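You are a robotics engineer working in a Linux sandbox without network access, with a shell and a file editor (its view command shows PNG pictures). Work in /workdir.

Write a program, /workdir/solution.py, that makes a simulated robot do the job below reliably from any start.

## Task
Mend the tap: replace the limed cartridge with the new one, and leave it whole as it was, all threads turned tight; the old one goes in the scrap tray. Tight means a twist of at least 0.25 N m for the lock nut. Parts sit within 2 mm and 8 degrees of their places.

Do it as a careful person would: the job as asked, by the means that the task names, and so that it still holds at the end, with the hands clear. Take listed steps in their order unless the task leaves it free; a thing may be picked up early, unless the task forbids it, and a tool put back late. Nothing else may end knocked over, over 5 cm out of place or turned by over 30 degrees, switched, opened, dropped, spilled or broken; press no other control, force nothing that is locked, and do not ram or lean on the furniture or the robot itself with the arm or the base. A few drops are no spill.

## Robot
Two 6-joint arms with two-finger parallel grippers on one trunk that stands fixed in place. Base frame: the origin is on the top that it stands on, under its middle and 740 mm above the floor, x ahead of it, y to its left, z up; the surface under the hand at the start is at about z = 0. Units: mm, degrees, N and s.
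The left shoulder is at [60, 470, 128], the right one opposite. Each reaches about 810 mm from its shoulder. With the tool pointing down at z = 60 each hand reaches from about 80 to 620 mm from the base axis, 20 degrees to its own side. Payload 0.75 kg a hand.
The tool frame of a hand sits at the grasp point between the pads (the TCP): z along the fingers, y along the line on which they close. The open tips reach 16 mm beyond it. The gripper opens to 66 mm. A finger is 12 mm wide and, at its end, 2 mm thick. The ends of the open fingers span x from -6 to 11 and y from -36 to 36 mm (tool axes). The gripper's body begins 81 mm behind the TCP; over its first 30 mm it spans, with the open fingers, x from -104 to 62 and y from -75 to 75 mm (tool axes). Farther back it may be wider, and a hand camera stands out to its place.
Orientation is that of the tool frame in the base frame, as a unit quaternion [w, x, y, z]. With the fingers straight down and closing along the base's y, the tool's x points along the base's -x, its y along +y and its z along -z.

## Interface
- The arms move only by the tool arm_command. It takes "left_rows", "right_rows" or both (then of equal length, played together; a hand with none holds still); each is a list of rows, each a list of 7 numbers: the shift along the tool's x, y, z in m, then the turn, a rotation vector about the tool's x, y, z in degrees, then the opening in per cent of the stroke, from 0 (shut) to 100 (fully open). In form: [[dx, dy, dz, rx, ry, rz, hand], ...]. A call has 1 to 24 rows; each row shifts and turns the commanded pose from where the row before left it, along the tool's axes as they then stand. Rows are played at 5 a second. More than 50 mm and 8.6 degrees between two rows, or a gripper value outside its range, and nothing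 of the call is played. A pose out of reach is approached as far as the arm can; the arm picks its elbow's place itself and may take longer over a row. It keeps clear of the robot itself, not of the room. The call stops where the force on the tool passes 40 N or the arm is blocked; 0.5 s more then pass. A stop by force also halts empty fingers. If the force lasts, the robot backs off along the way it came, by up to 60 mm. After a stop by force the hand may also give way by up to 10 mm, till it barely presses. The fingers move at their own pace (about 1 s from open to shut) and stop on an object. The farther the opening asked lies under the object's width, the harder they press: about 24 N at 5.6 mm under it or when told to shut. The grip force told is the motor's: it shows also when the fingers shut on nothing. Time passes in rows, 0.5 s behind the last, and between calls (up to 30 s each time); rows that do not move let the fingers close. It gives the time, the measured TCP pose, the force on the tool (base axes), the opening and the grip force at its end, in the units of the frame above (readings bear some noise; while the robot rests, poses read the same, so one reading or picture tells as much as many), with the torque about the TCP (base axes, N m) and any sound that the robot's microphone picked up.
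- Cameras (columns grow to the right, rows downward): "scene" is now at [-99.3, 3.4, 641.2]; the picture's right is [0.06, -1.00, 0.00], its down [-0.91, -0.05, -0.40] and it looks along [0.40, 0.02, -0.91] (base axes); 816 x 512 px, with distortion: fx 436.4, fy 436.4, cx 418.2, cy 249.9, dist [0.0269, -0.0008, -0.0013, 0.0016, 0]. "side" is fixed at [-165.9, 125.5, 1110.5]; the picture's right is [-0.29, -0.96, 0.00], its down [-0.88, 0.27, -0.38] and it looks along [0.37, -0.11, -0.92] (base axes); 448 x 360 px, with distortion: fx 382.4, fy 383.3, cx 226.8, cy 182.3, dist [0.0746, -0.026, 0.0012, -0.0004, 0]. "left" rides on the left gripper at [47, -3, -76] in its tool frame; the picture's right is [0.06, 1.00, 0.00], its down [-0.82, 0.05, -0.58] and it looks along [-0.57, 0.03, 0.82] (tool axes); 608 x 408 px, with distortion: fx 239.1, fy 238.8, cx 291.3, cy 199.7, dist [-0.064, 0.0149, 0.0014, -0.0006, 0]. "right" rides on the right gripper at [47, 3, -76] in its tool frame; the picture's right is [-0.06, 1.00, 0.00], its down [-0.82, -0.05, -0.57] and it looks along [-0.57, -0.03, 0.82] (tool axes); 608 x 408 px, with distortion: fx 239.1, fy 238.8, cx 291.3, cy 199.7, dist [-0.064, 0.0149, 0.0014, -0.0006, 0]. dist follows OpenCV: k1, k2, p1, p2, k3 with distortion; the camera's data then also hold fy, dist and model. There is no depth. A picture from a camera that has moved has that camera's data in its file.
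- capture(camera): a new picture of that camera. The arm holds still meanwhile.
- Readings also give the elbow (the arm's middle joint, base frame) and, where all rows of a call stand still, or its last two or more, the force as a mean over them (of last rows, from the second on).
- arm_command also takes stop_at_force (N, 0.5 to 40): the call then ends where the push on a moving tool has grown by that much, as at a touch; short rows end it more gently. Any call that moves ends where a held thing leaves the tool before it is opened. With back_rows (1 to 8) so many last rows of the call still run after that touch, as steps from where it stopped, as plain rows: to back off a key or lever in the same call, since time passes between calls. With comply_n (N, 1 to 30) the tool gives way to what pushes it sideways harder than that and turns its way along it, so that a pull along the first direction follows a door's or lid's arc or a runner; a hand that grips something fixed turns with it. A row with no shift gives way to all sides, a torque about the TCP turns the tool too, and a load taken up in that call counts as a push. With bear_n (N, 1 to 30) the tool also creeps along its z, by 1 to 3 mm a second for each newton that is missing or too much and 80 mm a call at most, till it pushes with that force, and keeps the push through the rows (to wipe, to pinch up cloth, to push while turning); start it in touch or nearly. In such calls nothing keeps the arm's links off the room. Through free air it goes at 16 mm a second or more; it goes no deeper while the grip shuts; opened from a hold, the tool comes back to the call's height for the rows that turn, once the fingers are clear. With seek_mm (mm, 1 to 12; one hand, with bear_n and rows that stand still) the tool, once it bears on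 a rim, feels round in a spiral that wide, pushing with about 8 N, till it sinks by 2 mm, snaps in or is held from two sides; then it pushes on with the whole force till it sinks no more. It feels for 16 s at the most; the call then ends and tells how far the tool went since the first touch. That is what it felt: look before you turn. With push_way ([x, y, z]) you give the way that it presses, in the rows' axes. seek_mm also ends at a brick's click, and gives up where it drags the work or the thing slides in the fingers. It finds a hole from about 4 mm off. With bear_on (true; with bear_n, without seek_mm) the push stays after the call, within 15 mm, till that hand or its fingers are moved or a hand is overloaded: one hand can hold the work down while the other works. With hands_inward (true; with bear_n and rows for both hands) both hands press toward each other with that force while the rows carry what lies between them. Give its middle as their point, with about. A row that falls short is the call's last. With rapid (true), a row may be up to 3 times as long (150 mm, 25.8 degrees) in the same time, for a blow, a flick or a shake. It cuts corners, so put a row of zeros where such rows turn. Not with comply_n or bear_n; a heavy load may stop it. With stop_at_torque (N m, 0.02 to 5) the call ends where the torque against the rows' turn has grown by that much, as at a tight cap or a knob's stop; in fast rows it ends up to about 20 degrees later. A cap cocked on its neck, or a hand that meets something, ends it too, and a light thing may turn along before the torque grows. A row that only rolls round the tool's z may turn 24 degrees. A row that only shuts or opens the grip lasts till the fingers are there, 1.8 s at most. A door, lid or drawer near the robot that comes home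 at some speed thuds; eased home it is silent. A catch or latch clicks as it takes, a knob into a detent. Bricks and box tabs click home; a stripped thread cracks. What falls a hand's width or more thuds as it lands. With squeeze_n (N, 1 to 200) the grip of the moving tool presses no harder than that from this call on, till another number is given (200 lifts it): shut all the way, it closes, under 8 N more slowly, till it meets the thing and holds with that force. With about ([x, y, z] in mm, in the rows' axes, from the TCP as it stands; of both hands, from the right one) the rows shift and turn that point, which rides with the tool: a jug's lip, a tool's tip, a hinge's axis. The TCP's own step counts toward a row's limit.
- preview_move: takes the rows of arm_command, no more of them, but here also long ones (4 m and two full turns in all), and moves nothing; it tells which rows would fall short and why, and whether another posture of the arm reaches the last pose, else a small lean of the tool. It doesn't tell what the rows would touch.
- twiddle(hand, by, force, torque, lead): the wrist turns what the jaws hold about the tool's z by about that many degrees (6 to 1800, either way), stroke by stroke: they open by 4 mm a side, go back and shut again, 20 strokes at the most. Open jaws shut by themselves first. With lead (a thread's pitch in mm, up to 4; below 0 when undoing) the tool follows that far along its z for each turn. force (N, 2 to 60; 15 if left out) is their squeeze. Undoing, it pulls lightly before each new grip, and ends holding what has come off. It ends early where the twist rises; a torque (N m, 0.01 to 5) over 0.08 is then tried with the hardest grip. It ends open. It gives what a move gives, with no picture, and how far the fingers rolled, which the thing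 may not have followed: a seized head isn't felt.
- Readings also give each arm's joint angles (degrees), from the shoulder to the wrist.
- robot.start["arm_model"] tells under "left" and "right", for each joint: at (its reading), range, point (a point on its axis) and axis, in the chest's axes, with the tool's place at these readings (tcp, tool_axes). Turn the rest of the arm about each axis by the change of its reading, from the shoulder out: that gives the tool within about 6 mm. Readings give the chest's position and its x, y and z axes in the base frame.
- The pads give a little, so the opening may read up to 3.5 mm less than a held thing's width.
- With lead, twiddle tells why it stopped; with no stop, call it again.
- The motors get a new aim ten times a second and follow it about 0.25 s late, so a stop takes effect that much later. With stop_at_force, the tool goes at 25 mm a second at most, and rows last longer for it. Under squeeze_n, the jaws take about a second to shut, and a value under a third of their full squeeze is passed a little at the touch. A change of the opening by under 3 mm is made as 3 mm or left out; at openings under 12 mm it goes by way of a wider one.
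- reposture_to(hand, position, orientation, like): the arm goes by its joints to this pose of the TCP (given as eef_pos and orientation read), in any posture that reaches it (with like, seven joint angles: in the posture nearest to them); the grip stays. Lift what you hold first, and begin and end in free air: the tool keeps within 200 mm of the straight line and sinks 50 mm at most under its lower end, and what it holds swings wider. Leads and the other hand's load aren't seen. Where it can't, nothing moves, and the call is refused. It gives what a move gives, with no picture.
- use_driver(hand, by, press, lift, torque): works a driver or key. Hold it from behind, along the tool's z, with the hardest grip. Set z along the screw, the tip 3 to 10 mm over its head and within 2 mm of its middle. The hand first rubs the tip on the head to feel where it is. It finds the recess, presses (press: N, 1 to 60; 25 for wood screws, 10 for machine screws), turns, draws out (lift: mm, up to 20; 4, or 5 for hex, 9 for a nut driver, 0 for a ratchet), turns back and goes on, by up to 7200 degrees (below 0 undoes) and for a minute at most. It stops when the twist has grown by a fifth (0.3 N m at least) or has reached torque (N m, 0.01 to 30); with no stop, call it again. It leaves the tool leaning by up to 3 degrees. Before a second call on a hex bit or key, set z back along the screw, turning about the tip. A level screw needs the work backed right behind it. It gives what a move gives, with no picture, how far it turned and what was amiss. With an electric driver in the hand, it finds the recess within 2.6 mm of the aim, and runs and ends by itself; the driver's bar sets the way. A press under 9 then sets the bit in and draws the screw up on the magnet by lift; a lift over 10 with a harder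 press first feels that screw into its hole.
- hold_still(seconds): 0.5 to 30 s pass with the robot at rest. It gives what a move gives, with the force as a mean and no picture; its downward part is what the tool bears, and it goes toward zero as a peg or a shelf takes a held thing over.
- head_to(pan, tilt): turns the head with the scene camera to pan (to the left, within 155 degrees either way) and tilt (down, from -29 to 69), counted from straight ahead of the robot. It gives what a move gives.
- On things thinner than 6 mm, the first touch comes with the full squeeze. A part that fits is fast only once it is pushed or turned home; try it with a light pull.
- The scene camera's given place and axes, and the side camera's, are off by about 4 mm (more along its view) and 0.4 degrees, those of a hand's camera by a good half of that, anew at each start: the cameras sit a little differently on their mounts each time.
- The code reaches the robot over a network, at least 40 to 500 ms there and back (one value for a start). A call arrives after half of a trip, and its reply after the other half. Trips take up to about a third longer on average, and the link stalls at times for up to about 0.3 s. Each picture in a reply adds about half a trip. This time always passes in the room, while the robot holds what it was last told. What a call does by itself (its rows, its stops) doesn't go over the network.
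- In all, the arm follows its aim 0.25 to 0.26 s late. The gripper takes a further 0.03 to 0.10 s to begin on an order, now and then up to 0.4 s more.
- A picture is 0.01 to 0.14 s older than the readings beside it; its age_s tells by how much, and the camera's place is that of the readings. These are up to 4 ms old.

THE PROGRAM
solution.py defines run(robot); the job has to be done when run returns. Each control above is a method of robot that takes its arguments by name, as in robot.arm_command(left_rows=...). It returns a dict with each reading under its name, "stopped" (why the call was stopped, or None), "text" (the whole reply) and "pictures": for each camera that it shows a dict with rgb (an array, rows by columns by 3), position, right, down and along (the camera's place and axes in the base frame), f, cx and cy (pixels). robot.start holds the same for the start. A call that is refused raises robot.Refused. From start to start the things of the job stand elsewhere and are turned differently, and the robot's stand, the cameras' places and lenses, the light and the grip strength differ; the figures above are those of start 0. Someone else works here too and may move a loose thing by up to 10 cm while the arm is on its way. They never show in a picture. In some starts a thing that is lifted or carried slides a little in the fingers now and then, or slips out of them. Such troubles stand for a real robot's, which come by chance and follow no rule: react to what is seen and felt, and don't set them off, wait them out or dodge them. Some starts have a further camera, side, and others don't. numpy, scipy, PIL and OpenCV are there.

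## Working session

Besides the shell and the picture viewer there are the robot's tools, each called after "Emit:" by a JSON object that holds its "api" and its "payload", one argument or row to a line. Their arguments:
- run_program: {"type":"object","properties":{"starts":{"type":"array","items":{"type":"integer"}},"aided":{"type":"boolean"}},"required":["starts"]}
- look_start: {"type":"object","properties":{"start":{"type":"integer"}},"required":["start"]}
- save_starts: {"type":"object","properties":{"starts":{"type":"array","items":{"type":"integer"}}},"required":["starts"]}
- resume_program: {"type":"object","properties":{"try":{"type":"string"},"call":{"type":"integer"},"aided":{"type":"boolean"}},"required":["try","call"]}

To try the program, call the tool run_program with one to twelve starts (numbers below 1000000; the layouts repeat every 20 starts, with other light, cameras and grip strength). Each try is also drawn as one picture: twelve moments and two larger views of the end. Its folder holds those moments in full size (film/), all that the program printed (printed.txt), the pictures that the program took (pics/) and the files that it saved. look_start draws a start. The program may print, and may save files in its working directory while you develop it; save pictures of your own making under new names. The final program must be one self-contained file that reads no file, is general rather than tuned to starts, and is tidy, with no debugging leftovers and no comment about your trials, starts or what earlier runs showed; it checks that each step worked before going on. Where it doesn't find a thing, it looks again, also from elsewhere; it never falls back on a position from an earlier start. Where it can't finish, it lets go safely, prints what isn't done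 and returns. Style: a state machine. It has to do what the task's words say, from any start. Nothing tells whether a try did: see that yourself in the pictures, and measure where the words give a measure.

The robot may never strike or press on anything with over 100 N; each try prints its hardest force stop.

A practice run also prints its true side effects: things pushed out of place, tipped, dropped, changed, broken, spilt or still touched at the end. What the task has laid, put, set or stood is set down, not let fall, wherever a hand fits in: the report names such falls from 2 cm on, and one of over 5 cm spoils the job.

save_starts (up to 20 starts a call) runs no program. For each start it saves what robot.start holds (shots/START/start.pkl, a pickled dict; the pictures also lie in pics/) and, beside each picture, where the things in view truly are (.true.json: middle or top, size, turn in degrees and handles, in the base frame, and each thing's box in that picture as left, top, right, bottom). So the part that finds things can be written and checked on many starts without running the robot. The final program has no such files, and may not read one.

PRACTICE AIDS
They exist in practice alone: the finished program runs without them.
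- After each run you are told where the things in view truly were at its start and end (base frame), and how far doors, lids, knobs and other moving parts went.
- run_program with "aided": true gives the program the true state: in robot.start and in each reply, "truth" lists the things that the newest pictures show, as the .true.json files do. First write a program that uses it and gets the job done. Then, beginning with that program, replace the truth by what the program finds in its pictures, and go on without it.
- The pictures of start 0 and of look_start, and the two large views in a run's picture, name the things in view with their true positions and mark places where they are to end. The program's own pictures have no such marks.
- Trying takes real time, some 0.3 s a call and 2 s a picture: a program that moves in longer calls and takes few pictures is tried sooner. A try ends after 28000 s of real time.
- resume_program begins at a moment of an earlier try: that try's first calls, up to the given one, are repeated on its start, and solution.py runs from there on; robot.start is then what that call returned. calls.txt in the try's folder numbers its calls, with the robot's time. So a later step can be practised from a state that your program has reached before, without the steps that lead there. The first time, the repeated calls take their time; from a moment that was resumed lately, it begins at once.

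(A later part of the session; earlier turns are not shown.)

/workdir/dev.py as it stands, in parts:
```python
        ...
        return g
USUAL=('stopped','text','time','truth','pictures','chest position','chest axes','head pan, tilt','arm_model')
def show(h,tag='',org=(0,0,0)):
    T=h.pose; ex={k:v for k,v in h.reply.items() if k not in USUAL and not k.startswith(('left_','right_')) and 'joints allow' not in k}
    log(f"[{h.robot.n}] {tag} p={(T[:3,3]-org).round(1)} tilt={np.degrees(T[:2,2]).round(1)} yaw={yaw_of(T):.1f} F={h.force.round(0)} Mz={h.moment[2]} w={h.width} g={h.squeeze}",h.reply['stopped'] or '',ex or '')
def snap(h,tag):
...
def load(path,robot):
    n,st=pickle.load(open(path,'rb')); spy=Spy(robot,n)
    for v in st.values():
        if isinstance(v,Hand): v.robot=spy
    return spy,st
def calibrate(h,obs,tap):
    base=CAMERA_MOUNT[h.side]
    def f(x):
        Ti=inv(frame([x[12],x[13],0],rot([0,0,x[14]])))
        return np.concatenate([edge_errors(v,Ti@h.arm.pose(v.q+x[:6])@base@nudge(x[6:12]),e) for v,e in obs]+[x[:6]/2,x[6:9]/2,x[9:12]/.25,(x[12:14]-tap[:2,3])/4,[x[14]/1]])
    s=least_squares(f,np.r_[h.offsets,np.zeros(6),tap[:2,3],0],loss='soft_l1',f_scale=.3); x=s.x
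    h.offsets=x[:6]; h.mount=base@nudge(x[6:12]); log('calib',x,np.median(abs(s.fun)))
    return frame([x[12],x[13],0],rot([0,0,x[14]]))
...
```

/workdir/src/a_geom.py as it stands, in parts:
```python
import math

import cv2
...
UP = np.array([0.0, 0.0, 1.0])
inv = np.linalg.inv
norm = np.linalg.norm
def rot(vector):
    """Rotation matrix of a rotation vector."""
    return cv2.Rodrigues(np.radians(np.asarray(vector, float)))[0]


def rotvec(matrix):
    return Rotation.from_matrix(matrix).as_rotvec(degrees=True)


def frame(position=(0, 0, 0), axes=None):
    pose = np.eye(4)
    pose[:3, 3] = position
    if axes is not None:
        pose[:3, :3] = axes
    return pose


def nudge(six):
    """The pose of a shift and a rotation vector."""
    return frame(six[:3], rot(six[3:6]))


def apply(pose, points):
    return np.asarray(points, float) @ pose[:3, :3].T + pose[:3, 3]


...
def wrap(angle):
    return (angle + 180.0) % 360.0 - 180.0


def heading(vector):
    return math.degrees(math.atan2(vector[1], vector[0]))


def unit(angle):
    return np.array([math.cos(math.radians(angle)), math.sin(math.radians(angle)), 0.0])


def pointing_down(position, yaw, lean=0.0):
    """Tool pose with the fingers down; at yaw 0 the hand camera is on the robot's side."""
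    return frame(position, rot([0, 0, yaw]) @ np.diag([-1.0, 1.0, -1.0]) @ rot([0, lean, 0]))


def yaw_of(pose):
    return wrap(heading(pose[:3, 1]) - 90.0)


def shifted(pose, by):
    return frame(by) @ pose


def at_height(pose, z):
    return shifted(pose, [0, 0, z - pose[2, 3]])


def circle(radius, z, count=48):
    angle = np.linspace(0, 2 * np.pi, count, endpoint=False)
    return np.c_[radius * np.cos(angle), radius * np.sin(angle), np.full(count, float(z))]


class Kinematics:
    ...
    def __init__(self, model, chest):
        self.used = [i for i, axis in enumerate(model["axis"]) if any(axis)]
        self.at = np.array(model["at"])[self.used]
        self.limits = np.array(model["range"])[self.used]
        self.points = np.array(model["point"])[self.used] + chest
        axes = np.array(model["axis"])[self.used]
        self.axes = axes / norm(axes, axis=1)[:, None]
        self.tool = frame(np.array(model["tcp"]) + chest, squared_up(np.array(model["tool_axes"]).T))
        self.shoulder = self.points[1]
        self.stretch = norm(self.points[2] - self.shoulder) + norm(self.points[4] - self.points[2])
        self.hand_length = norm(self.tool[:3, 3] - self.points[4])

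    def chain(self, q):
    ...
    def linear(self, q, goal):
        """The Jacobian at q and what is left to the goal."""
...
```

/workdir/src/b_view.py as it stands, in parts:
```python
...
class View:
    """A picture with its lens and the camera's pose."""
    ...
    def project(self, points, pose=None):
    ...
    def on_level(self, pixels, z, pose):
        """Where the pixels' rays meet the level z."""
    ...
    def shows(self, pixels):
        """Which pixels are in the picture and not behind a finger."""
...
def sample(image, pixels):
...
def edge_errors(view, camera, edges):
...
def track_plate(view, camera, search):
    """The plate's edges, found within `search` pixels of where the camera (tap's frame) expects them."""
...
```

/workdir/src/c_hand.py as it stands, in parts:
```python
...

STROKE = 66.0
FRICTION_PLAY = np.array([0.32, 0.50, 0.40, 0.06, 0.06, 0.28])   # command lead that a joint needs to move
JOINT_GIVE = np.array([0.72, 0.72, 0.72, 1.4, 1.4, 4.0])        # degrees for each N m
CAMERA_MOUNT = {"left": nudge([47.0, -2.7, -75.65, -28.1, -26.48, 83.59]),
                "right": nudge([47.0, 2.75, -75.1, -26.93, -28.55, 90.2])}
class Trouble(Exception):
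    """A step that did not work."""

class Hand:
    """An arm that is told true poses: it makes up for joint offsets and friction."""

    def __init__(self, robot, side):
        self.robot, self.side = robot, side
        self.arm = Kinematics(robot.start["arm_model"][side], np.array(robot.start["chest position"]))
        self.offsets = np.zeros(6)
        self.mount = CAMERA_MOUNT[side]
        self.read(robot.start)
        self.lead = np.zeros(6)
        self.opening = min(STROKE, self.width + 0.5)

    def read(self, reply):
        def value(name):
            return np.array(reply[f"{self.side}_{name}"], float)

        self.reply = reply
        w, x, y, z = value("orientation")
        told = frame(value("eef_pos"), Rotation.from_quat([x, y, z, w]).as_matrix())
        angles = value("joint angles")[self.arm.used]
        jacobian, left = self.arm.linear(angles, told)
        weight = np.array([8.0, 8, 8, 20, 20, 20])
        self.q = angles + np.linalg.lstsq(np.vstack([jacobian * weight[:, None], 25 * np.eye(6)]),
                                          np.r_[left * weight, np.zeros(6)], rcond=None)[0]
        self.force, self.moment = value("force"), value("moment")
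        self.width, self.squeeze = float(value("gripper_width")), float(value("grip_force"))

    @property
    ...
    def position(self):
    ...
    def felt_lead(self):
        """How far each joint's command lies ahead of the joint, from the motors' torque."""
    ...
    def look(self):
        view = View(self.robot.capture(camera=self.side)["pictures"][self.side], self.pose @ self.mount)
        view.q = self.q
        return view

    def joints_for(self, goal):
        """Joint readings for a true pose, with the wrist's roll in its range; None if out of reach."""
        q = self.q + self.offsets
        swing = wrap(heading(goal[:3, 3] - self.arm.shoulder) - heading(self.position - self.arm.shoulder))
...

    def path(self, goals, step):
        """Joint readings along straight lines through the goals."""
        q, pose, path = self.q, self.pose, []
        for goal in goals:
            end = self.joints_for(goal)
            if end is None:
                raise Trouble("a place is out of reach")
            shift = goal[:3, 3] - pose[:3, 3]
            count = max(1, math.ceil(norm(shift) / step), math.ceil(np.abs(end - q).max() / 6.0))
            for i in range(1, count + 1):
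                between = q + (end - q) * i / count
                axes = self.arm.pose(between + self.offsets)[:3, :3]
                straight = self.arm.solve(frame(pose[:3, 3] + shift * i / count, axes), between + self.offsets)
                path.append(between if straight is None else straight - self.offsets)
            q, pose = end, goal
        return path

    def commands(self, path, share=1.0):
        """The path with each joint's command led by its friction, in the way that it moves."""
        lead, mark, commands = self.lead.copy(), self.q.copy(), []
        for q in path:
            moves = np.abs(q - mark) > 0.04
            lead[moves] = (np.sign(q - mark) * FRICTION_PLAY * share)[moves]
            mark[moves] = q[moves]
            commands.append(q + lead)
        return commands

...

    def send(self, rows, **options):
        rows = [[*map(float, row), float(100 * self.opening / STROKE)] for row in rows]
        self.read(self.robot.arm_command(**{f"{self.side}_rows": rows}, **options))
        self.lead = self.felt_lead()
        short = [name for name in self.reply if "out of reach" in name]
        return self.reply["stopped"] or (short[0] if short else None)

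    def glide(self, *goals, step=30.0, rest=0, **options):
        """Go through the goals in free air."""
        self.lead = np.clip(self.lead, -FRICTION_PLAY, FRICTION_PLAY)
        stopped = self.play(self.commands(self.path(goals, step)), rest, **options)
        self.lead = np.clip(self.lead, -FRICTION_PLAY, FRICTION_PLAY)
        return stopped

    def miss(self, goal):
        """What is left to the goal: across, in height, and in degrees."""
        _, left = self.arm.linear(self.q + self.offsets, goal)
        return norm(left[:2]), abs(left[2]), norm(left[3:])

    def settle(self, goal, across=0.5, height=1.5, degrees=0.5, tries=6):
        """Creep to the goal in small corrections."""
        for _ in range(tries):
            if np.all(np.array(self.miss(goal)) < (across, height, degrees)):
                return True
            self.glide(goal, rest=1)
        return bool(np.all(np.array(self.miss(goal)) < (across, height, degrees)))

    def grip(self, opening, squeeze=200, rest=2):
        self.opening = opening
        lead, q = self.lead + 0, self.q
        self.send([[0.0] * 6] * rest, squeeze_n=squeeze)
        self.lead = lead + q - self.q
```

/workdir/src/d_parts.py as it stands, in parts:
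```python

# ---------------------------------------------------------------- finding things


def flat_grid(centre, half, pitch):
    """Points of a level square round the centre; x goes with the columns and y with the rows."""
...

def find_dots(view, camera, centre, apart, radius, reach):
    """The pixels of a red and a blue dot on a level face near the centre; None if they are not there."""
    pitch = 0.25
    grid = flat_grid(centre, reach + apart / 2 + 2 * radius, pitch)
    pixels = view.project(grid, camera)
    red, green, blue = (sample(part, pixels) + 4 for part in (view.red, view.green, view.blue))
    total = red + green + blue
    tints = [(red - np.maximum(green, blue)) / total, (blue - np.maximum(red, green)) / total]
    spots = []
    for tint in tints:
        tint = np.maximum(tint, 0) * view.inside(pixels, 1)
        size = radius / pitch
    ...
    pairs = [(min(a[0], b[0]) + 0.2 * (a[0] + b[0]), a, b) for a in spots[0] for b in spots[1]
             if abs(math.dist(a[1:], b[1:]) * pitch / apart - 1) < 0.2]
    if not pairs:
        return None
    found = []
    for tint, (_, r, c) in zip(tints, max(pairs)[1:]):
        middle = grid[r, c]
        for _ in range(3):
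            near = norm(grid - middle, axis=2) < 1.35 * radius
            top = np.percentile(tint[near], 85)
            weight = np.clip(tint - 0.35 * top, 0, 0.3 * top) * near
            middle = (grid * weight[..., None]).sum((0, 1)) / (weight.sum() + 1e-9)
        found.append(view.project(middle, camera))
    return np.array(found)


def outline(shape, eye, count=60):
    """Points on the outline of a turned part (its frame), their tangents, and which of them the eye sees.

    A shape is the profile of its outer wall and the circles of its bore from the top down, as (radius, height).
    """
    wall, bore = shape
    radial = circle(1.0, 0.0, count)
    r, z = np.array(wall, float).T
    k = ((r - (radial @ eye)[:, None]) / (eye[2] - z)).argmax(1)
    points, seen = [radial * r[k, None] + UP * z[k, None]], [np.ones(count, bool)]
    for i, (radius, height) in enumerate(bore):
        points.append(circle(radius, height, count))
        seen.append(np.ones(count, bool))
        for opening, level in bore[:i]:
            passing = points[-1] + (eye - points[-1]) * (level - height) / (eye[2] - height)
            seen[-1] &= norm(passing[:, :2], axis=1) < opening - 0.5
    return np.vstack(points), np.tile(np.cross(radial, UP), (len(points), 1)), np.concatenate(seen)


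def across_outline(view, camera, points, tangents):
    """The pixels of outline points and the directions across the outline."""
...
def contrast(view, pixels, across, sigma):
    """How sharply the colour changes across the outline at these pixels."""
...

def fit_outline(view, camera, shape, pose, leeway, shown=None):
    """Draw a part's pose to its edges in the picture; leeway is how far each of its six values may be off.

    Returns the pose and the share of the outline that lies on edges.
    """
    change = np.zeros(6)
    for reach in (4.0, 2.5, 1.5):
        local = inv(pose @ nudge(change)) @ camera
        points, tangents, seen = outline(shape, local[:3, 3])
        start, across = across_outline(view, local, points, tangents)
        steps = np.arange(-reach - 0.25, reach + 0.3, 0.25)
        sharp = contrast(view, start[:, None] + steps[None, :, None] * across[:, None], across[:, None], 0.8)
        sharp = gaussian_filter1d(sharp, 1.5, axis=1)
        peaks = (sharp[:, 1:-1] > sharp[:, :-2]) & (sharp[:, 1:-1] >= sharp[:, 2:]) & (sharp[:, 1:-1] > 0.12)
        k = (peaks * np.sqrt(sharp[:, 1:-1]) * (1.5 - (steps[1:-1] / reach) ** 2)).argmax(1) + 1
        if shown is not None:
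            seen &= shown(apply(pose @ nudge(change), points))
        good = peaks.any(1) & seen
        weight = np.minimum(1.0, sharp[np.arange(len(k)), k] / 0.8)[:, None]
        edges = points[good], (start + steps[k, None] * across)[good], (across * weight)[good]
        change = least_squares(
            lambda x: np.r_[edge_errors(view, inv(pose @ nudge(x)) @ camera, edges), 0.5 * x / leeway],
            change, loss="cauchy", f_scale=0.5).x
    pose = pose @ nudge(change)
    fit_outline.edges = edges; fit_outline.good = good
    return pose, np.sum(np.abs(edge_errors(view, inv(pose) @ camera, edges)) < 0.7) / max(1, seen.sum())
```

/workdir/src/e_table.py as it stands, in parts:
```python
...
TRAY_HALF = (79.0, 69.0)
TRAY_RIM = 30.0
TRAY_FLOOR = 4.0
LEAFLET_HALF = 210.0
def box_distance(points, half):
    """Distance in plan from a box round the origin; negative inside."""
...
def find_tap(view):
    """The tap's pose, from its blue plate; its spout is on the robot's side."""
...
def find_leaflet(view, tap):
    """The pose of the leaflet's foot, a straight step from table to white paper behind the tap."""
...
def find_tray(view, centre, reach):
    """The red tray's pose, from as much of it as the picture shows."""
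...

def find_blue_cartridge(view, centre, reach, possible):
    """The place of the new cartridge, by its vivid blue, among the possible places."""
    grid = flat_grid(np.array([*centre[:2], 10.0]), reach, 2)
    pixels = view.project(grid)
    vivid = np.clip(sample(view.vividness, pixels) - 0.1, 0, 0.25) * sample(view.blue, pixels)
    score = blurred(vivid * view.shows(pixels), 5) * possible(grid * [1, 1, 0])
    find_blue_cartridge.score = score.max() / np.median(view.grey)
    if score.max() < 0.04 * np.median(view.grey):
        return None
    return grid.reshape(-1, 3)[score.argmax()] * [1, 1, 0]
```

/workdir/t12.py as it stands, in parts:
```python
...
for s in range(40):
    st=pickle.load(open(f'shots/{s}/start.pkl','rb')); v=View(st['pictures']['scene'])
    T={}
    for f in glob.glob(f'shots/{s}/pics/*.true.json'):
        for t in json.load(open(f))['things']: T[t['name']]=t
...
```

```bash
cd /workdir && python3 - <<'E'
p='src/c_hand.py'; s=open(p).read()
s=s.replace('''STROKE = 66.0
''','''STROKE = 66.0
TIPS = 16.0          # how far the fingers reach beyond the TCP
TRAVEL = 182.0       # TCP height at which the hand and its load clear the tap
''')
s=s.replace('''class Hand:
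''','''def finger_points(opening):
    """Corners of the two tapering fingers at several heights (tool frame)."""
    return np.array([[[x, side * y, TIPS - up] for up in range(0, 98, 12)
                      for x in (-5 - 0.13 * up, 10 + 0.32 * up) for y in (opening / 2, opening / 2 + 3 + 0.42 * up)]
                     for side in (-1, 1)])


def hand_points(opening):
    """Points round the fingers, the camera and the gripper's body (tool frame)."""
    body = [[x, y, -81.0] for x in np.linspace(-104, 72, 8) for y in np.linspace(-75, 75, 7)]
    camera = [[x, y, -62.0] for x in (40, 72) for y in (-22, 22)]
    return np.vstack([*finger_points(opening), body, camera])


class Hand:
''')
s=s.replace('''        self.mount = CAMERA_MOUNT[side]
        self.read''','''        self.mount = CAMERA_MOUNT[side]
        self.doubt = 12.0     # how far the height of what its camera sees may be off
        self.load = None
        self.read''')
s=s.replace('''        self.width, self.squeeze = float(value("gripper_width")), float(value("grip_force"))
''','''        self.width = float(value("gripper_width"))
''')
s=s.replace('''        view.q = self.q
        return view
''','''        view.q = self.q
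        for finger in finger_points(self.width - 2):
            corners = view.project(finger[finger[:, 2] > -60], self.mount)
            cv2.fillConvexPoly(view.free, cv2.convexHull(corners.astype(np.int32)), 0)
        return view
''')
s=s.replace('''    def path(self, goals, step):''','''    def reaches(self, goal):
        """Whether the hand gets to the goal and to the travelling height over it."""
        return self.joints_for(goal) is not None and self.joints_for(at_height(goal, TRAVEL)) is not None

    def path(self, goals, step):''')
s=s[:s.index('    def commands(self')]+'''    def send(self, rows, **options):
        """Play rows with the present opening. Returns why it stopped, if it did."""
        rows = [[*map(float, row), float(100 * self.opening / STROKE)] for row in rows]
        self.read(self.robot.arm_command(**{f"{self.side}_rows": rows}, **options))
        self.lead = self.felt_lead()
        if self.load is not None and self.width < 3:
            raise Trouble(f"the {self.load.name} slipped out of the fingers")
        return self.reply["stopped"] or next((name for name in self.reply if "out of reach" in name), None)

    def play(self, commands, **options):
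        """Play joint commands as rows."""
        aim, rows, reached = self.q + self.lead, [], []
        for command in commands:
            for parts in itertools.count(1):
                stations = [aim + (command - aim) * i / parts for i in range(parts + 1)]
                steps = [inv(self.arm.pose(a)) @ self.arm.pose(b) for a, b in zip(stations, stations[1:])]
                if all(norm(s[:3, 3]) < 49 and norm(rotvec(s[:3, :3])) < 8.5 for s in steps):
                    break
            rows += [[*(s[:3, 3] / 1000), *rotvec(s[:3, :3])] for s in steps]
            reached += stations[1:]
            aim = command
        for first in range(0, len(rows), 24):
            stopped = self.send(rows[first:first + 24], **options)
            if stopped:
                return stopped
        self.lead = aim - self.q
        return None

    def move(self, *goals, step=30.0, **options):
        """Go through the goals, each joint's command leading it by its friction. Returns why it stopped."""
        start, mark, way = self.q, self.q.copy(), np.zeros(6)
        lead, commands = np.clip(self.lead, -FRICTION_PLAY, FRICTION_PLAY), []
        for q in self.path(goals, step):
            moves = np.abs(q - mark) > 0.04
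            way[moves], mark[moves] = np.sign(q - mark)[moves], q[moves]
            commands.append(q + np.where(way == 0, lead, way * FRICTION_PLAY))
        stopped = self.play(commands, **options)
        if not stopped:
            followed = (self.q - start) * way > 0.03
            lead = self.lead + 0.6 * followed * (way * FRICTION_PLAY - self.lead)
            felt = self.felt_lead()
            self.lead = np.where(np.abs(felt) > FRICTION_PLAY + 0.6, felt, np.clip(lead, -FRICTION_PLAY, FRICTION_PLAY))
        return stopped

    def feel(self, goal, force=12.0, step=8.0):
        """Go slowly to the goal. Returns whether it got there without touching; friction alone stops it but once."""
        for attempt in range(4):
            before = self.position
            if not self.move(goal, step=step, stop_at_force=force):
                return True
            if attempt and norm(self.position - before) < 5:
                break
        return False

    def settle(self, goal, across=0.6, tries=3):
        """Creep to the goal in small corrections."""
        for _ in range(tries):
            _, left = self.arm.linear(self.q + self.offsets, goal)
            if norm(left[:2]) < across and abs(left[2]) < 2 and norm(left[3:]) < 1:
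                return
            self.move(goal)

    def rise(self, z=TRAVEL):
        """Go straight up to that height."""
        goal = at_height(self.pose, z)
        if z - self.position[2] > 8 and self.move(shifted(self.pose, 6 * UP), goal, step=10):
            raise Trouble("the hand is held down")

    def travel(self, goal):
        """Rise, and go across to a goal at the travelling height or higher."""
        self.rise()
        if self.move(goal, goal):
            raise Trouble("the hand was stopped on its way")

    def bear(self, force, depth, **options):
        """Creep down, by about that depth at the most, till the tool presses with that force."""
        self.send([[0.0] * 6] * min(24, 2 + math.ceil(depth / 3)), bear_n=force, **options)

    def roll(self, by, rate, **options):
        """Turn the wrist, clockwise as seen from above. Returns why it stopped, if it did."""
        count = math.ceil(abs(by) / rate)
        for first in range(0, count, 24):
            stopped = self.send([[0, 0, 0, 0, 0, by / count]] * min(24, count - first), **options)
            if stopped:
                return stopped
        return None

    def grip(self, opening):
        self.opening = min(STROKE, opening)
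        command = self.q + self.lead
        self.send([[0.0] * 6] * 2)
        self.lead = command - self.q
'''
open(p,'w').write(s)
p='src/a_geom.py'; s=open(p).read()
s=s.replace("import math\n","import itertools\nimport math\nfrom dataclasses import dataclass\n")
s=s.replace('''def circle(radius''','''def turned(position, yaw):
    return frame(position, rot([0, 0, yaw]))


def levelled(pose):
    return turned(pose[:3, 3], yaw_of(pose))


def tilt_of(pose):
    return math.degrees(math.acos(min(1.0, abs(pose[2, 2]))))


def circle(radius''')
s=s.replace('''        self.stretch = norm(self.points[2] - self.shoulder) + norm(self.points[4] - self.points[2])
        self.hand_length = norm(self.tool[:3, 3] - self.points[4])
''','')
open(p,'w').write(s)

p='src/d_parts.py'; s=open(p).read()
s=s.replace('''# ---------------------------------------------------------------- finding things

''','''# ---------------------------------------------------------------- the parts and how they look


@dataclass(eq=False)
class Part:
    """A part of the tap. Its frame is under its middle, and lies as the tap's does when the part is in place."""

    name: str
    radius: float
    height: float
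    seat: float              # height of its foot when it is in place
    catch: float             # height of its foot where it may catch on the way there
    grip: float              # height of the TCP over its foot when it is held
    width: float             # what the gripper reads then
    shape: tuple = None      # its outer wall, and the circles of its bore from the top down, as (radius, height)
    dots: tuple = None       # distance and height of its red and blue dot; the red one is towards y
    handle: float = 0.0      # how far a handle stands out against x
    place: str = "tap"       # tap, hand, table or tray
    pose: np.ndarray = None  # in the base frame, when it is not in a hand
    held: np.ndarray = None  # in the tool frame, when it is

    def grasp(self, turn=0.0):
        """The tool's pose in the part's frame, with the part in the middle of the pads."""
        return pointing_down([0, 0, self.grip], 180 + turn) @ frame([-1.5, 0, 0])

    def footprint(self):
        handle = [[-x, y, 15.0] for x in np.arange(20, self.handle + 1, 14) for y in (-9, 9)]
        return np.vstack([circle(self.radius, 0.0, 12), *handle])


def tap_parts():
    """Lever, dome cover, lock nut, pressure ring, limed cartridge and new cartridge."""
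    dome = ([(26.85, 0), (26.5, 28.4), (25.6, 31.3), (24.8, 33.8), (23.3, 35.7)],
            [(12.9, 39.2), (12.9, 32.3), (24.75, 0)])
    nut = ([(23.7, 0), (23.7, 29), (22.7, 30)], [(12.66, 30), (20.85, 0)])
    ring = ([(17.25, 0), (17.25, 8.7)], [(12.6, 8.7), (12.6, 0)])
    return [Part("lever", 22, 33, 115.7, 133, 20.5, 43, dots=(9.75, 26.5), handle=90),
            Part("dome cover", 27, 39, 76.4, 108, 31, 53, shape=dome),
            Part("lock nut", 24, 30, 78, 90, 24, 47, shape=nut),
            Part("pressure ring", 17.5, 9, 95, 114.6, 16, 34, shape=ring),
            Part("limed cartridge", 17.5, 80, 54, 91, 59, 22.6, dots=(16, 61.6)),
            Part("new cartridge", 17.5, 80, 54, 91, 59, 22.6, dots=(16, 61.6), place="table")]

''')
s=s.replace('''def find_dots(view, camera, centre, apart, radius, reach):
    """The pixels of a red and a blue dot on a level face near the centre; None if they are not there."""
    pitch = 0.25
''','''def find_dots(view, camera, centre, apart, reach):
    """The pixels of a red and a blue dot on a level face near the centre; None if they are not there."""
    radius, pitch = 2.2, max(0.25, reach / 200)
''')
s=s.replace('''        near = norm(grid - middle, axis=2) < 1.35 * radius''','''        near = norm(grid - middle, axis=2) < 1.35 * radius''')
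s=s.replace('''    """Points on the outline of a turned part (its frame), their tangents, and which of them the eye sees.

    A shape is the profile of its outer wall and the circles of its bore from the top down, as (radius, height).
    """''','''    """Points on the outline of a turned part (its frame), their tangents, and which of them the eye sees."""''')
s=s.replace("def fit_outline(view, camera, shape, pose, leeway, shown=None):","def fit_outline(view, camera, shape, pose, leeway):")
s=s.replace('''        if shown is not None:
            seen &= shown(apply(pose @ nudge(change), points))
''','')
s=s.replace("    fit_outline.edges = edges; fit_outline.good = good\n","")
s=s.replace('''def fit_outline(''','''def search_outline(view, camera, shape, pose, reach, pitch):
    """Shift a part within reach along its three axes: the poses' shifts, and how well its outline lies on edges."""
    local = inv(pose) @ camera
    points, tangents, seen = outline(shape, local[:3, 3], 40)
    spans = [pitch * np.arange(-(far // pitch), far // pitch + 1) for far in reach]
    shifts = np.stack(np.meshgrid(*spans), -1).reshape(-1, 1, 3)
    sharp = contrast(view, *across_outline(view, local, points[seen] + shifts, tangents[seen]), 1.2)
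    return shifts[:, 0], (sharp / (sharp + 0.4)).mean(1)


def fit_outline(''')
s=s.rstrip('\n')+'''


def looks_like(view, camera, part, pose):
    """Whether the top of a round thing at that pose has the part's colour: brass, black or bright metal."""
    radius, height = part.shape[1][0]
    top = view.project(circle(radius + 2.3, height), inv(pose) @ camera)
    around = view.project(circle(part.radius + 12, 0), inv(pose) @ camera)
    brass = np.median(sample(view.blueness, top)) < -0.22
    black = np.percentile(sample(view.grey, top), 70) < 0.6 * np.percentile(sample(view.grey, around), 70)
    return {"lock nut": brass, "pressure ring": black and not brass}.get(part.name, not brass)


def sight_dots(view, camera, part, guess, reach, doubt):
    """A part's pose from its dots; their distance tells its height, where the guess may be off by doubt."""
    apart, level = part.dots
    local = inv(guess) @ camera
    pixels = find_dots(view, local, level * UP, apart, reach)
    if pixels is None:
        return None
    red, blue = view.on_level(pixels, level, local)
    depth = local[2, 3] - level
    blur = 0.3 * depth / norm(pixels[0] - pixels[1])
    higher = depth * (1 - apart / norm(red - blue)) * doubt ** 2 / (doubt ** 2 + blur ** 2)
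    red, blue = view.on_level(pixels, level + higher, local)
    return guess @ turned((red + blue) / 2 - level * UP, heading(red - blue) - 90)


def sight_round(view, camera, part, guess, reach, doubt, tilts=(0,)):
    """A round part's pose from its outline; tilts about its y are tried, and refined if there are several."""
    pitch = max(0.7, min(1.6, reach / 7))
    best = 0.0, guess
    for tilt in tilts:
        pose = guess @ frame(part.grip * UP, rot([0, tilt, 0])) @ frame(-part.grip * UP)
        shifts, scores = search_outline(view, camera, part.shape, pose, (reach, reach, min(4, 1.5 * doubt)), pitch)
        if scores.max() > best[0]:
            best = scores.max(), pose @ frame(shifts[scores.argmax()])
    leeway = np.array([3, 3, doubt, 0.5, 2.0 if len(tilts) > 1 else 0.3, 0.1])
    pose, share = fit_outline(view, camera, part.shape, best[1], leeway)
    sight_round.info = round(float(best[0]), 2), round(float(share), 2), bool(looks_like(view, camera, part, pose))
    return pose if best[0] > 0.4 and share > 0.45 else None


def sight(view, camera, part, guess, reach, doubt):
    """The pose of an upright part near the guess, in the frame that the camera's pose is given in; or None."""
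    return (sight_dots if part.dots else sight_round)(view, camera, part, guess, reach, doubt)


def cartridge_tilt(view, camera, part, pose):
    """Tilt the new cartridge about the line of its dots till the foot's edge lies where its blue ends."""
    best = -np.inf, pose
    for tilt in np.arange(-16, 16.1, 0.4):
        tilted = pose @ frame(part.dots[1] * UP, rot([0, tilt, 0])) @ frame(-part.dots[1] * UP)
        local = inv(tilted) @ camera
        edge = circle(1.0, 0.0, 72)
        edge = edge[edge @ unit(heading(local[:3, 3])) > 0.6]
        inner, outer = (sample(view.vividness, view.project(edge * (part.radius + by), local)) for by in (-1.2, 1.2))
        best = max(best, ((inner - outer).mean(), tilted), key=lambda entry: entry[0])
    return best[1]
'''
open(p,'w').write(s)
E
cat >> src/e_table.py <<'E'


class Table:
    """What stands on the table, and where there is room."""

    def __init__(self, tap, leaflet, tray, parts, shoulders):
        self.tap, self.leaflet, self.tray, self.parts = tap, leaflet, tray, parts
        self.shoulders = shoulders
        self.litter = []

    def blocks(self, without):
        """The things as boxes: pose, half sides, rounding, height, and how far they lean back for each mm of it."""
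        top = max([91.0] + [part.seat + part.height for part in self.parts if part.place == "tap"])
        yield self.tap, PLATE_HALF, 0, 11, 0
        yield self.tap, (0, 0), 28, top, 0
        yield self.tap @ frame([-57, 0, 0]), (52, 0), 11, 72, 0
        yield self.leaflet @ frame([100, 0, 0]), (100, LEAFLET_HALF + 8), 0, 270, 0.5
        yield frame(), (0, 0), 55, 700, 0
        for shoulder in self.shoulders:
            yield frame(shoulder * [1, 1, 0]), (0, 0), 140, 130, 0
        for place in self.litter:
            yield frame(place), (0, 0), 25, 40, 0
        if without != "tray":
            yield self.tray, np.subtract(TRAY_HALF, 10), 10, TRAY_RIM, 0
        for part in self.parts:
            if part is not without and part.place == "table":
                yield part.pose, (0, 0), part.radius, part.height, 0
                if part.handle:
                    yield part.pose @ frame([-part.handle / 2, 0, 0]), (part.handle / 2, 9), 0, part.height, 0

    def gap(self, points, without=None):
        """How far each point is from the nearest thing."""
        gaps = []
        for pose, half, rounding, height, lean in self.blocks(without):
            local = apply(inv(at_height(pose, 0)), points)
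            local[..., 0] -= lean * local[..., 2]
            gaps.append(np.maximum(box_distance(local, half) - rounding, local[..., 2] - height))
        return np.min(gaps, axis=0)

    def room_for_hand(self, pose, opening, without=None):
        return self.gap(apply(pose, hand_points(opening)), without).min()

    def free_spot(self, part, grips):
        """Where to stand a part, turned like the tap, so that each (hand, tool pose on the part) gets at it."""
        spots = flat_grid(self.tap[:3, 3] * [0.5, 1, 0] + [120, 0, 0], 360, 12).reshape(-1, 3)
        cost = norm(spots - self.tap[:3, 3], axis=1)
        for hand, _ in grips:
            reach = norm((spots - hand.arm.shoulder)[:, :2], axis=1)
            cost += 1.5 * np.maximum(0, reach - 400) + 3 * np.maximum(0, 240 - reach) + 1e4 * (reach > 590)
        keep = (cost < 1e4) & (spots[:, 0] > 60) & (self.gap(spots, part) > part.radius)
        spots, cost, axes = spots[keep], cost[keep], frame(axes=self.tap[:3, :3])
        room = self.gap(apply(axes, part.footprint()) + spots[:, None], part).min(1) - 6
        for _, grip in grips:
            points = apply(axes @ grip, hand_points(part.width + 18))
            room = np.minimum(room, self.gap(points + spots[:, None], part).min(1))
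        cost += 5 * np.maximum(0, 32 - room)
        for k in np.argsort(cost):
            spot = shifted(axes, spots[k])
            if room[k] > 8 and all(hand.reaches(spot @ grip) for hand, grip in grips):
                return spot
        raise Trouble(f"there is no room for the {part.name}")
E
cat > src/f_job.py <<'E'


# ---------------------------------------------------------------- the job

SURVEY_VIEWS = ((0, 200, 0, 0), (-45, 188, 50, -15), (-90, 188, 0, 0), (-135, 188, 50, -15),
                (-180, 212, -20, 5), (-180, 185, 0, 0))     # yaw, height, step back and lean of the hand
SEARCH_ROUND = ((0, 0), (85, 0), (-85, 0), (0, 120), (0, -120), (110, 110), (-110, 110), (-110, -110), (110, -110))
WRIST_SWING = 150.0     # the wrist rolls from this far on one side to as far on the other
THREAD_START = 82.0     # height of the nut's foot where its thread begins to take
TIGHT = 0.5             # N m as the wrist reads it, friction included
RETRIES = 6


def calibrate(hand, sightings, tap):
    """Fit the hand's joint offsets and camera mount to (view, plate's edges, lever's dots). Returns the tap's pose."""
    def errors(x):
        to_tap, mount = inv(tap @ turned([*x[12:14], 0], x[14])), CAMERA_MOUNT[hand.side] @ nudge(x[6:12])
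        dots = x[15:].reshape(2, 3)
        terms = [x[:6] / 2, x[6:9] / 2, x[9:12] / 0.25, x[12:14] / 6, x[14:15] / 0.7, (dots - usual).ravel() / 4]
        for view, edges, pixels in sightings:
            camera = to_tap @ hand.arm.pose(view.q + x[:6]) @ mount
            terms.append(edge_errors(view, camera, edges))
            if pixels is not None:
                terms.append(3 * (view.project(dots, camera) - pixels).ravel())
        return np.concatenate(terms)

    usual = np.array([[0, 5, 142.2], [0, -5, 142.2]])
    x = least_squares(errors, np.r_[hand.offsets, np.zeros(9), usual.ravel()], loss="soft_l1", f_scale=0.3).x
    hand.offsets, hand.mount = x[:6], CAMERA_MOUNT[hand.side] @ nudge(x[6:12])
    calibrate.x = x; calibrate.res = np.median(np.abs(errors(x)))
    return tap @ turned([*x[12:14], 0], x[14])


class Job:
    """The state machine. Each state is a method that does one step, checks it and returns the next state."""

    def __init__(self, robot):
        self.robot = robot
        self.hands = [Hand(robot, "left"), Hand(robot, "right")]
        self.worker, self.helper = self.hands
        self.hand = self.worker
        self.parts = tap_parts()
        self.lever, self.dome, self.nut, self.ring, self.old, self.new = self.parts
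        covers = self.parts[:4]
        self.plan = ([(part, "table") for part in covers] + [(self.old, "tray"), (self.new, "tap")]
                     + [(part, "tap") for part in reversed(covers)])
        self.table = self.axis = None
        self.scene = View(robot.start["pictures"]["scene"])
        self.threaded = True
        self.failures = 0

    @property
    def part(self):
        return self.plan[0][0]

    def run(self):
        state = self.look_round
        while state is not None:
            try:
                state = state()
            except (Trouble, self.robot.Refused) as trouble:
                self.failures += 1
                print(f"Trouble: {trouble}.")
                if state == self.give_up:
                    return
                state = self.recover if self.failures <= RETRIES else self.give_up

    # ------------------------------------------------------------ finding the bearings

    def look_round(self):
        """Find the tap, the leaflet, the tray and the new cartridge with the head's camera."""
        for pan, tilt in ((0, 60), (25, 55), (-25, 55), (0, 45), (0, 68), (None, None)):
            view = self.scene
            tap = find_tap(view)
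            leaflet = None if tap is None else find_leaflet(view, tap)
            tray = find_tray(view, [250, 0], 400)
            if leaflet is not None and tray is not None:
                self.table = Table(tap, leaflet, tray, self.parts[:5], [hand.arm.shoulder for hand in self.hands])
                place = find_blue_cartridge(view, tap[:3, 3], 380, lambda spots: self.table.gap(spots + 8 * UP) > 3)
                if place is not None:
                    self.new.pose, self.table.parts = frame(place), self.parts
                    self.worker, self.helper = sorted(self.hands, key=lambda h: norm(h.arm.shoulder - tap[:3, 3]))
                    self.hand = self.worker
                    return self.survey
            if pan is not None:
                for hand in self.hands:
                    self.stand_aside(hand)
                self.robot.head_to(pan=pan, tilt=tilt)
                self.scene = View(self.robot.capture(camera="scene")["pictures"]["scene"])
        raise Trouble("the tap, the tray or the new cartridge is not to be seen")

    def stand_aside(self, hand):
        side = np.sign(hand.arm.shoulder[1])
        goal = pointing_down(at_height(frame(hand.arm.shoulder), 290)[:3, 3] + [250, 0, 0], -45 * side)
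        if norm(hand.position - goal[:3, 3]) > 80:
            hand.travel(goal)

    def survey(self):
        """Look at the tap from several sides, to learn where the working hand truly is."""
        hand, table = self.worker, self.table
        self.stand_aside(self.helper)
        hand.grip(STROKE)
        tap, sightings = table.tap, []
        for yaw, z, back, lean in SURVEY_VIEWS:
            goal = tap @ pointing_down(z * UP - back * unit(yaw), yaw, lean)
            if hand.joints_for(goal) is None:
                continue
            hand.travel(goal)
            view = hand.look()
            tracked = track_plate(view, inv(tap) @ view.pose, 24 if len(sightings) > 1 else 44)
            if tracked is not None:
                edges, camera = tracked
                sightings.append((view, edges, find_dots(view, camera, 142 * UP, self.lever.dots[0], 10)))
                tap = calibrate(hand, sightings, table.tap)
        if len(sightings) < 4:
            raise Trouble("the hand's camera does not find the tap")
        correction = tap @ inv(table.tap)
        table.tap, table.leaflet, table.tray = tap, correction @ table.leaflet, correction @ table.tray
        self.new.pose = correction @ self.new.pose
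        self.axis, hand.doubt = tap, 2.5
        return self.choose

    def seated(self, part):
        return self.axis @ frame(part.seat * UP)

    def sight_on_tap(self, part, foot):
        """Look from just above at a part whose foot should be at that height on the tap."""
        hand = self.worker
        goal = self.table.tap @ pointing_down(max(foot + part.height + 24, 150) * UP, 180)
        hand.rise(goal[2, 3])
        hand.move(goal, goal, step=15)
        view = hand.look()
        return sight(view, view.pose, part, self.axis @ frame(foot * UP), 4, 2.5)

    def find_axis(self, cartridge):
        """The dots of the cartridge in the tap show its axis where the parts go on."""
        pose = self.sight_on_tap(cartridge, cartridge.seat)
        if pose is None or abs(pose[2, 3] - self.seated(cartridge)[2, 3]) > 3:
            return False
        self.axis = turned(pose[:3, 3] * [1, 1, 0], yaw_of(self.table.tap))
        return abs(wrap(yaw_of(pose) - yaw_of(self.axis))) < 7

    # ------------------------------------------------------------ choosing what comes next

    def choose(self):
        """The next state follows from where the part in turn is and where it has to go."""
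        if not self.plan:
            return self.finish
        part, goal = self.plan[0]
        if part.place == goal:
            print(f"The {part.name} is {'in' if goal == 'tray' else 'on'} the {goal}.")
            self.plan.pop(0)
            self.failures = 0
            return self.choose
        if part.place == "hand":
            return {"table": self.park, "tray": self.scrap, "tap": self.fit}[goal]
        if part.place == "table":
            return self.fetch
        return self.unscrew if part is self.nut and self.threaded else self.pull

    def recover(self):
        """Find out what the hand holds, and get it into free air."""
        if self.axis is None:
            return self.look_round
        hand = self.hand
        if hand.load is not None and hand.width < 3:
            part, hand.load = hand.load, None
            part.pose, part.place = at_height(levelled(hand.pose @ part.held), 0), "table"
        if hand.load is None:
            hand.grip(max(hand.opening, hand.width + 14))
        hand.rise()
        return self.choose

    def finish(self):
        for hand in self.hands:
            self.stand_aside(hand)
        print("The tap is mended.")

    def give_up(self):
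        """Stand what is held on the table, clear the hands away and tell what is left."""
        left = ", ".join(f"{part.name} to the {goal}" for part, goal in self.plan)
        print(f"Not done: {left}.")
        hand = self.hand
        try:
            if hand.load is not None and hand.width >= 3:
                self.set_down(self.table.free_spot(hand.load, [(hand, inv(hand.load.held))]))
        finally:
            hand.load = None
            hand.grip(STROKE)
        for hand in self.hands:
            self.stand_aside(hand)

    # ------------------------------------------------------------ taking parts

    def close_on(self, part, pose):
        """Shut the fingers on the part at that pose, and check that they have it."""
        hand = self.hand
        hand.grip(0)
        if abs(hand.width - part.width) > 3:
            raise Trouble(f"the fingers missed the {part.name}")
        part.held = inv(hand.pose) @ pose
        part.held[1, 3] = 0.0

    def reach_round(self, part, goal):
        """Bring the open fingers round a part on the tap."""
        hand = self.hand
        hand.grip(part.width + 18)
        over = at_height(goal, max(goal[2, 3] + 35, 150))
        if norm((hand.position - goal[:3, 3])[:2]) > 30:
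            hand.travel(at_height(goal, TRAVEL))
        if hand.position[2] > goal[2, 3] + 20:
            hand.move(over, step=15)
            if not hand.feel(shifted(goal, 5 * UP)):
                raise Trouble(f"the fingers ran into the {part.name}")
        hand.move(goal)
        hand.settle(goal, across=1.0, tries=2)

    def pull(self):
        """Lift a loose part off the tap."""
        hand, part = self.hand, self.part
        if part is self.ring and self.old.place == "tap":
            self.find_axis(self.old)
        pose = self.seated(part) if part.pose is None else part.pose
        self.reach_round(part, pose @ part.grasp())
        self.close_on(part, pose)
        hand.load = part
        clear = shifted(hand.pose, (part.catch - pose[2, 3] + 8) * UP)
        if not hand.feel(clear, force=16, step=5):
            hand.load = None
            self.threaded |= part is self.nut
            raise Trouble(f"the {part.name} does not come off")
        part.place, part.pose = "hand", None
        hand.rise()
        return self.choose

    def wrist_at(self, angle, z):
        """The pose on the tap's axis at that height, with the wrist's roll at that angle."""
        hand = self.hand
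        goal = self.axis @ pointing_down(z * UP, -90)
        sense = np.sign(hand.arm.axes[5, 2])
        return goal @ frame(axes=rot([0, 0, -sense * (angle - hand.joints_for(goal)[5])]))

    def regrip_nut(self, angle, foot):
        """Open, roll the wrist to that angle and take the nut again."""
        hand, nut = self.hand, self.nut
        goal = self.wrist_at(angle, foot + nut.grip)
        if hand.position[2] < goal[2, 3] + 20:
            hand.grip(nut.width + 18)
            hand.roll(-np.sign(hand.arm.axes[5, 2]) * (angle - hand.q[5]), 23)
        self.reach_round(nut, goal)
        self.close_on(nut, self.axis @ frame(foot * UP))

    def unscrew(self):
        """Turn the lock nut off its thread in strokes of the wrist."""
        hand, nut = self.hand, self.nut
        self.find_axis(self.old)
        for stroke in range(5):
            self.regrip_nut(WRIST_SWING * -np.sign(hand.arm.axes[5, 2]), min(nut.seat + stroke, THREAD_START))
            if stroke == 0:
                hand.roll(-40, 4)
            hand.roll(-2 * WRIST_SWING + 40 * (stroke == 0), 16)
        hand.grip(nut.width + 18)
        nut.pose, self.threaded = self.axis @ frame(THREAD_START * UP), False
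        return self.pull

    def hover(self, place, yaw):
        """Bring the hand's camera over a place. Returns the picture, or None if the hand cannot get there."""
        hand = self.hand
        for turn in (0, 30, -30, 60, -60, 90, -90, 135, -135, 180):
            goal = pointing_down([*place[:2], TRAVEL], yaw + turn) @ frame([-20, 0, 0])
            if hand.joints_for(goal) is not None and self.table.room_for_hand(goal, STROKE) > 12:
                hand.travel(goal)
                return hand.look()
        return None

    def glimpse(self, view, part):
        """The likeliest place of a part anywhere in the picture, or None."""
        def possible(spots):
            return self.table.gap(spots + 8 * UP, part) > 3

        below = at_height(self.hand.pose, 0)[:3, 3]
        if part is self.new:
            return find_blue_cartridge(view, below, 170, possible)
        if part.dots:
            pose = sight_dots(view, view.pose, part, frame(below), 150, 1.0)
            return pose[:3, 3] if pose is not None and possible(pose[:3, 3]) else None
        shifts, scores = search_outline(view, view.pose, part.shape, frame(below), (110, 140, 0), 1.6)
        scores *= possible(below + shifts) * view.shows(view.project(below + shifts))
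        for k in np.argsort(-scores)[:30]:
            if scores[k] > 0.35 and looks_like(view, view.pose, part, frame(below + shifts[k])):
                return below + shifts[k]
        return None

    def locate(self, part):
        """Find a part on the table: where it was last seen, else round about."""
        hand, yaw = self.hand, yaw_of(self.table.tap) + 180
        places = [part.pose[:3, 3] * [1, 1, 0] + [x, y, 0] for x, y in SEARCH_ROUND]
        hints = []
        while places:
            place = places.pop(0)
            view = self.hover(place, yaw)
            if view is None:
                continue
            pose = sight(view, view.pose, part, turned(place, yaw_of(self.table.tap)), 12 + 2 * hand.doubt, hand.doubt)
            if pose is not None and (part.dots or looks_like(view, view.pose, part, pose)):
                part.pose = levelled(pose)
                return
            hint = self.glimpse(view, part)
            if hint is not None and all(norm(hint - other) > 10 for other in hints):
                hints.append(hint)
                places.insert(0, hint)
        raise Trouble(f"the {part.name} is not to be found")

    def best_turn(self, part, opening):
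        """How far to turn the hand from its usual way on a part, to have room there."""
        options = []
        for turn in range(-170, 181, 10):
            goal = part.pose @ part.grasp(turn)
            room = self.table.room_for_hand(goal, opening, part)
            options.append((abs(turn) / 10 + 10 * (abs(turn) > 20) + 6 * max(0, 9 - room), turn, goal))
        for _, turn, goal in sorted(options, key=lambda option: option[0]):
            if self.hand.reaches(goal):
                return turn
        raise Trouble(f"the {part.name} is out of reach")

    def fetch(self):
        """Find a part on the table and pick it up."""
        hand, part = self.hand, self.part
        hand.grip(STROKE)
        self.locate(part)
        opening = min(STROKE, part.width + 18)
        grasp = part.grasp(self.best_turn(part, opening))
        hand.travel(at_height(part.pose @ grasp, TRAVEL))
        for lift in (max(part.height + TIPS + 22 - part.grip, 45), 22):
            if not hand.feel(shifted(part.pose @ grasp, lift * UP), step=15):
                raise Trouble(f"something is in the way to the {part.name}")
            if lift > 22 or part.dots:
                view = hand.look()
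                pose = sight(view, view.pose, part, part.pose, 7 + hand.doubt, 4 + hand.doubt)
                if pose is not None:
                    part.pose = levelled(pose)
                elif lift > 22 and not part.dots:
                    raise Trouble(f"the {part.name} is no longer there")
            if lift > 22:
                hand.grip(opening)
        goal = part.pose @ grasp
        if not hand.feel(shifted(goal, 7 * UP)):
            raise Trouble(f"the fingers ran into the {part.name}")
        if part.grip < TIPS + 1:
            hand.settle(shifted(goal, 5 * UP), across=1.0, tries=2)
            hand.bear(1, 12)
        else:
            hand.move(goal)
            hand.settle(goal, across=1.0, tries=2)
        self.close_on(part, part.pose)
        hand.load, part.place = part, "hand"
        self.step_clear(part)
        hand.rise()
        return self.choose

    def step_clear(self, part):
        """Draw a part that was just taken from beside or under its neighbour."""
        def room(shift):
            return self.table.gap(apply(part.pose, circle(part.radius, 20.0, 24)) + shift).min()

        if room(0) < 6:
            shift = max((9 * unit(angle) for angle in range(0, 360, 20)), key=room)
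            self.hand.move(shifted(self.hand.pose, shift + 3 * UP), step=3)

    # ------------------------------------------------------------ putting parts away

    def measure_held(self, part):
        """See how the part sits in the fingers. Returns the picture, and whether the part was made out."""
        hand = self.hand
        view = hand.look()
        if part.dots:
            pose = sight_dots(view, hand.mount, part, frame(part.held[:3, 3], np.diag([1.0, -1, -1])), 9, 5)
            if pose is not None and part is self.new:
                pose = cartridge_tilt(view, hand.mount, part, pose)
        else:
            guess = frame([0.5, -0.5, part.held[2, 3]], np.diag([1.0, -1, -1]))
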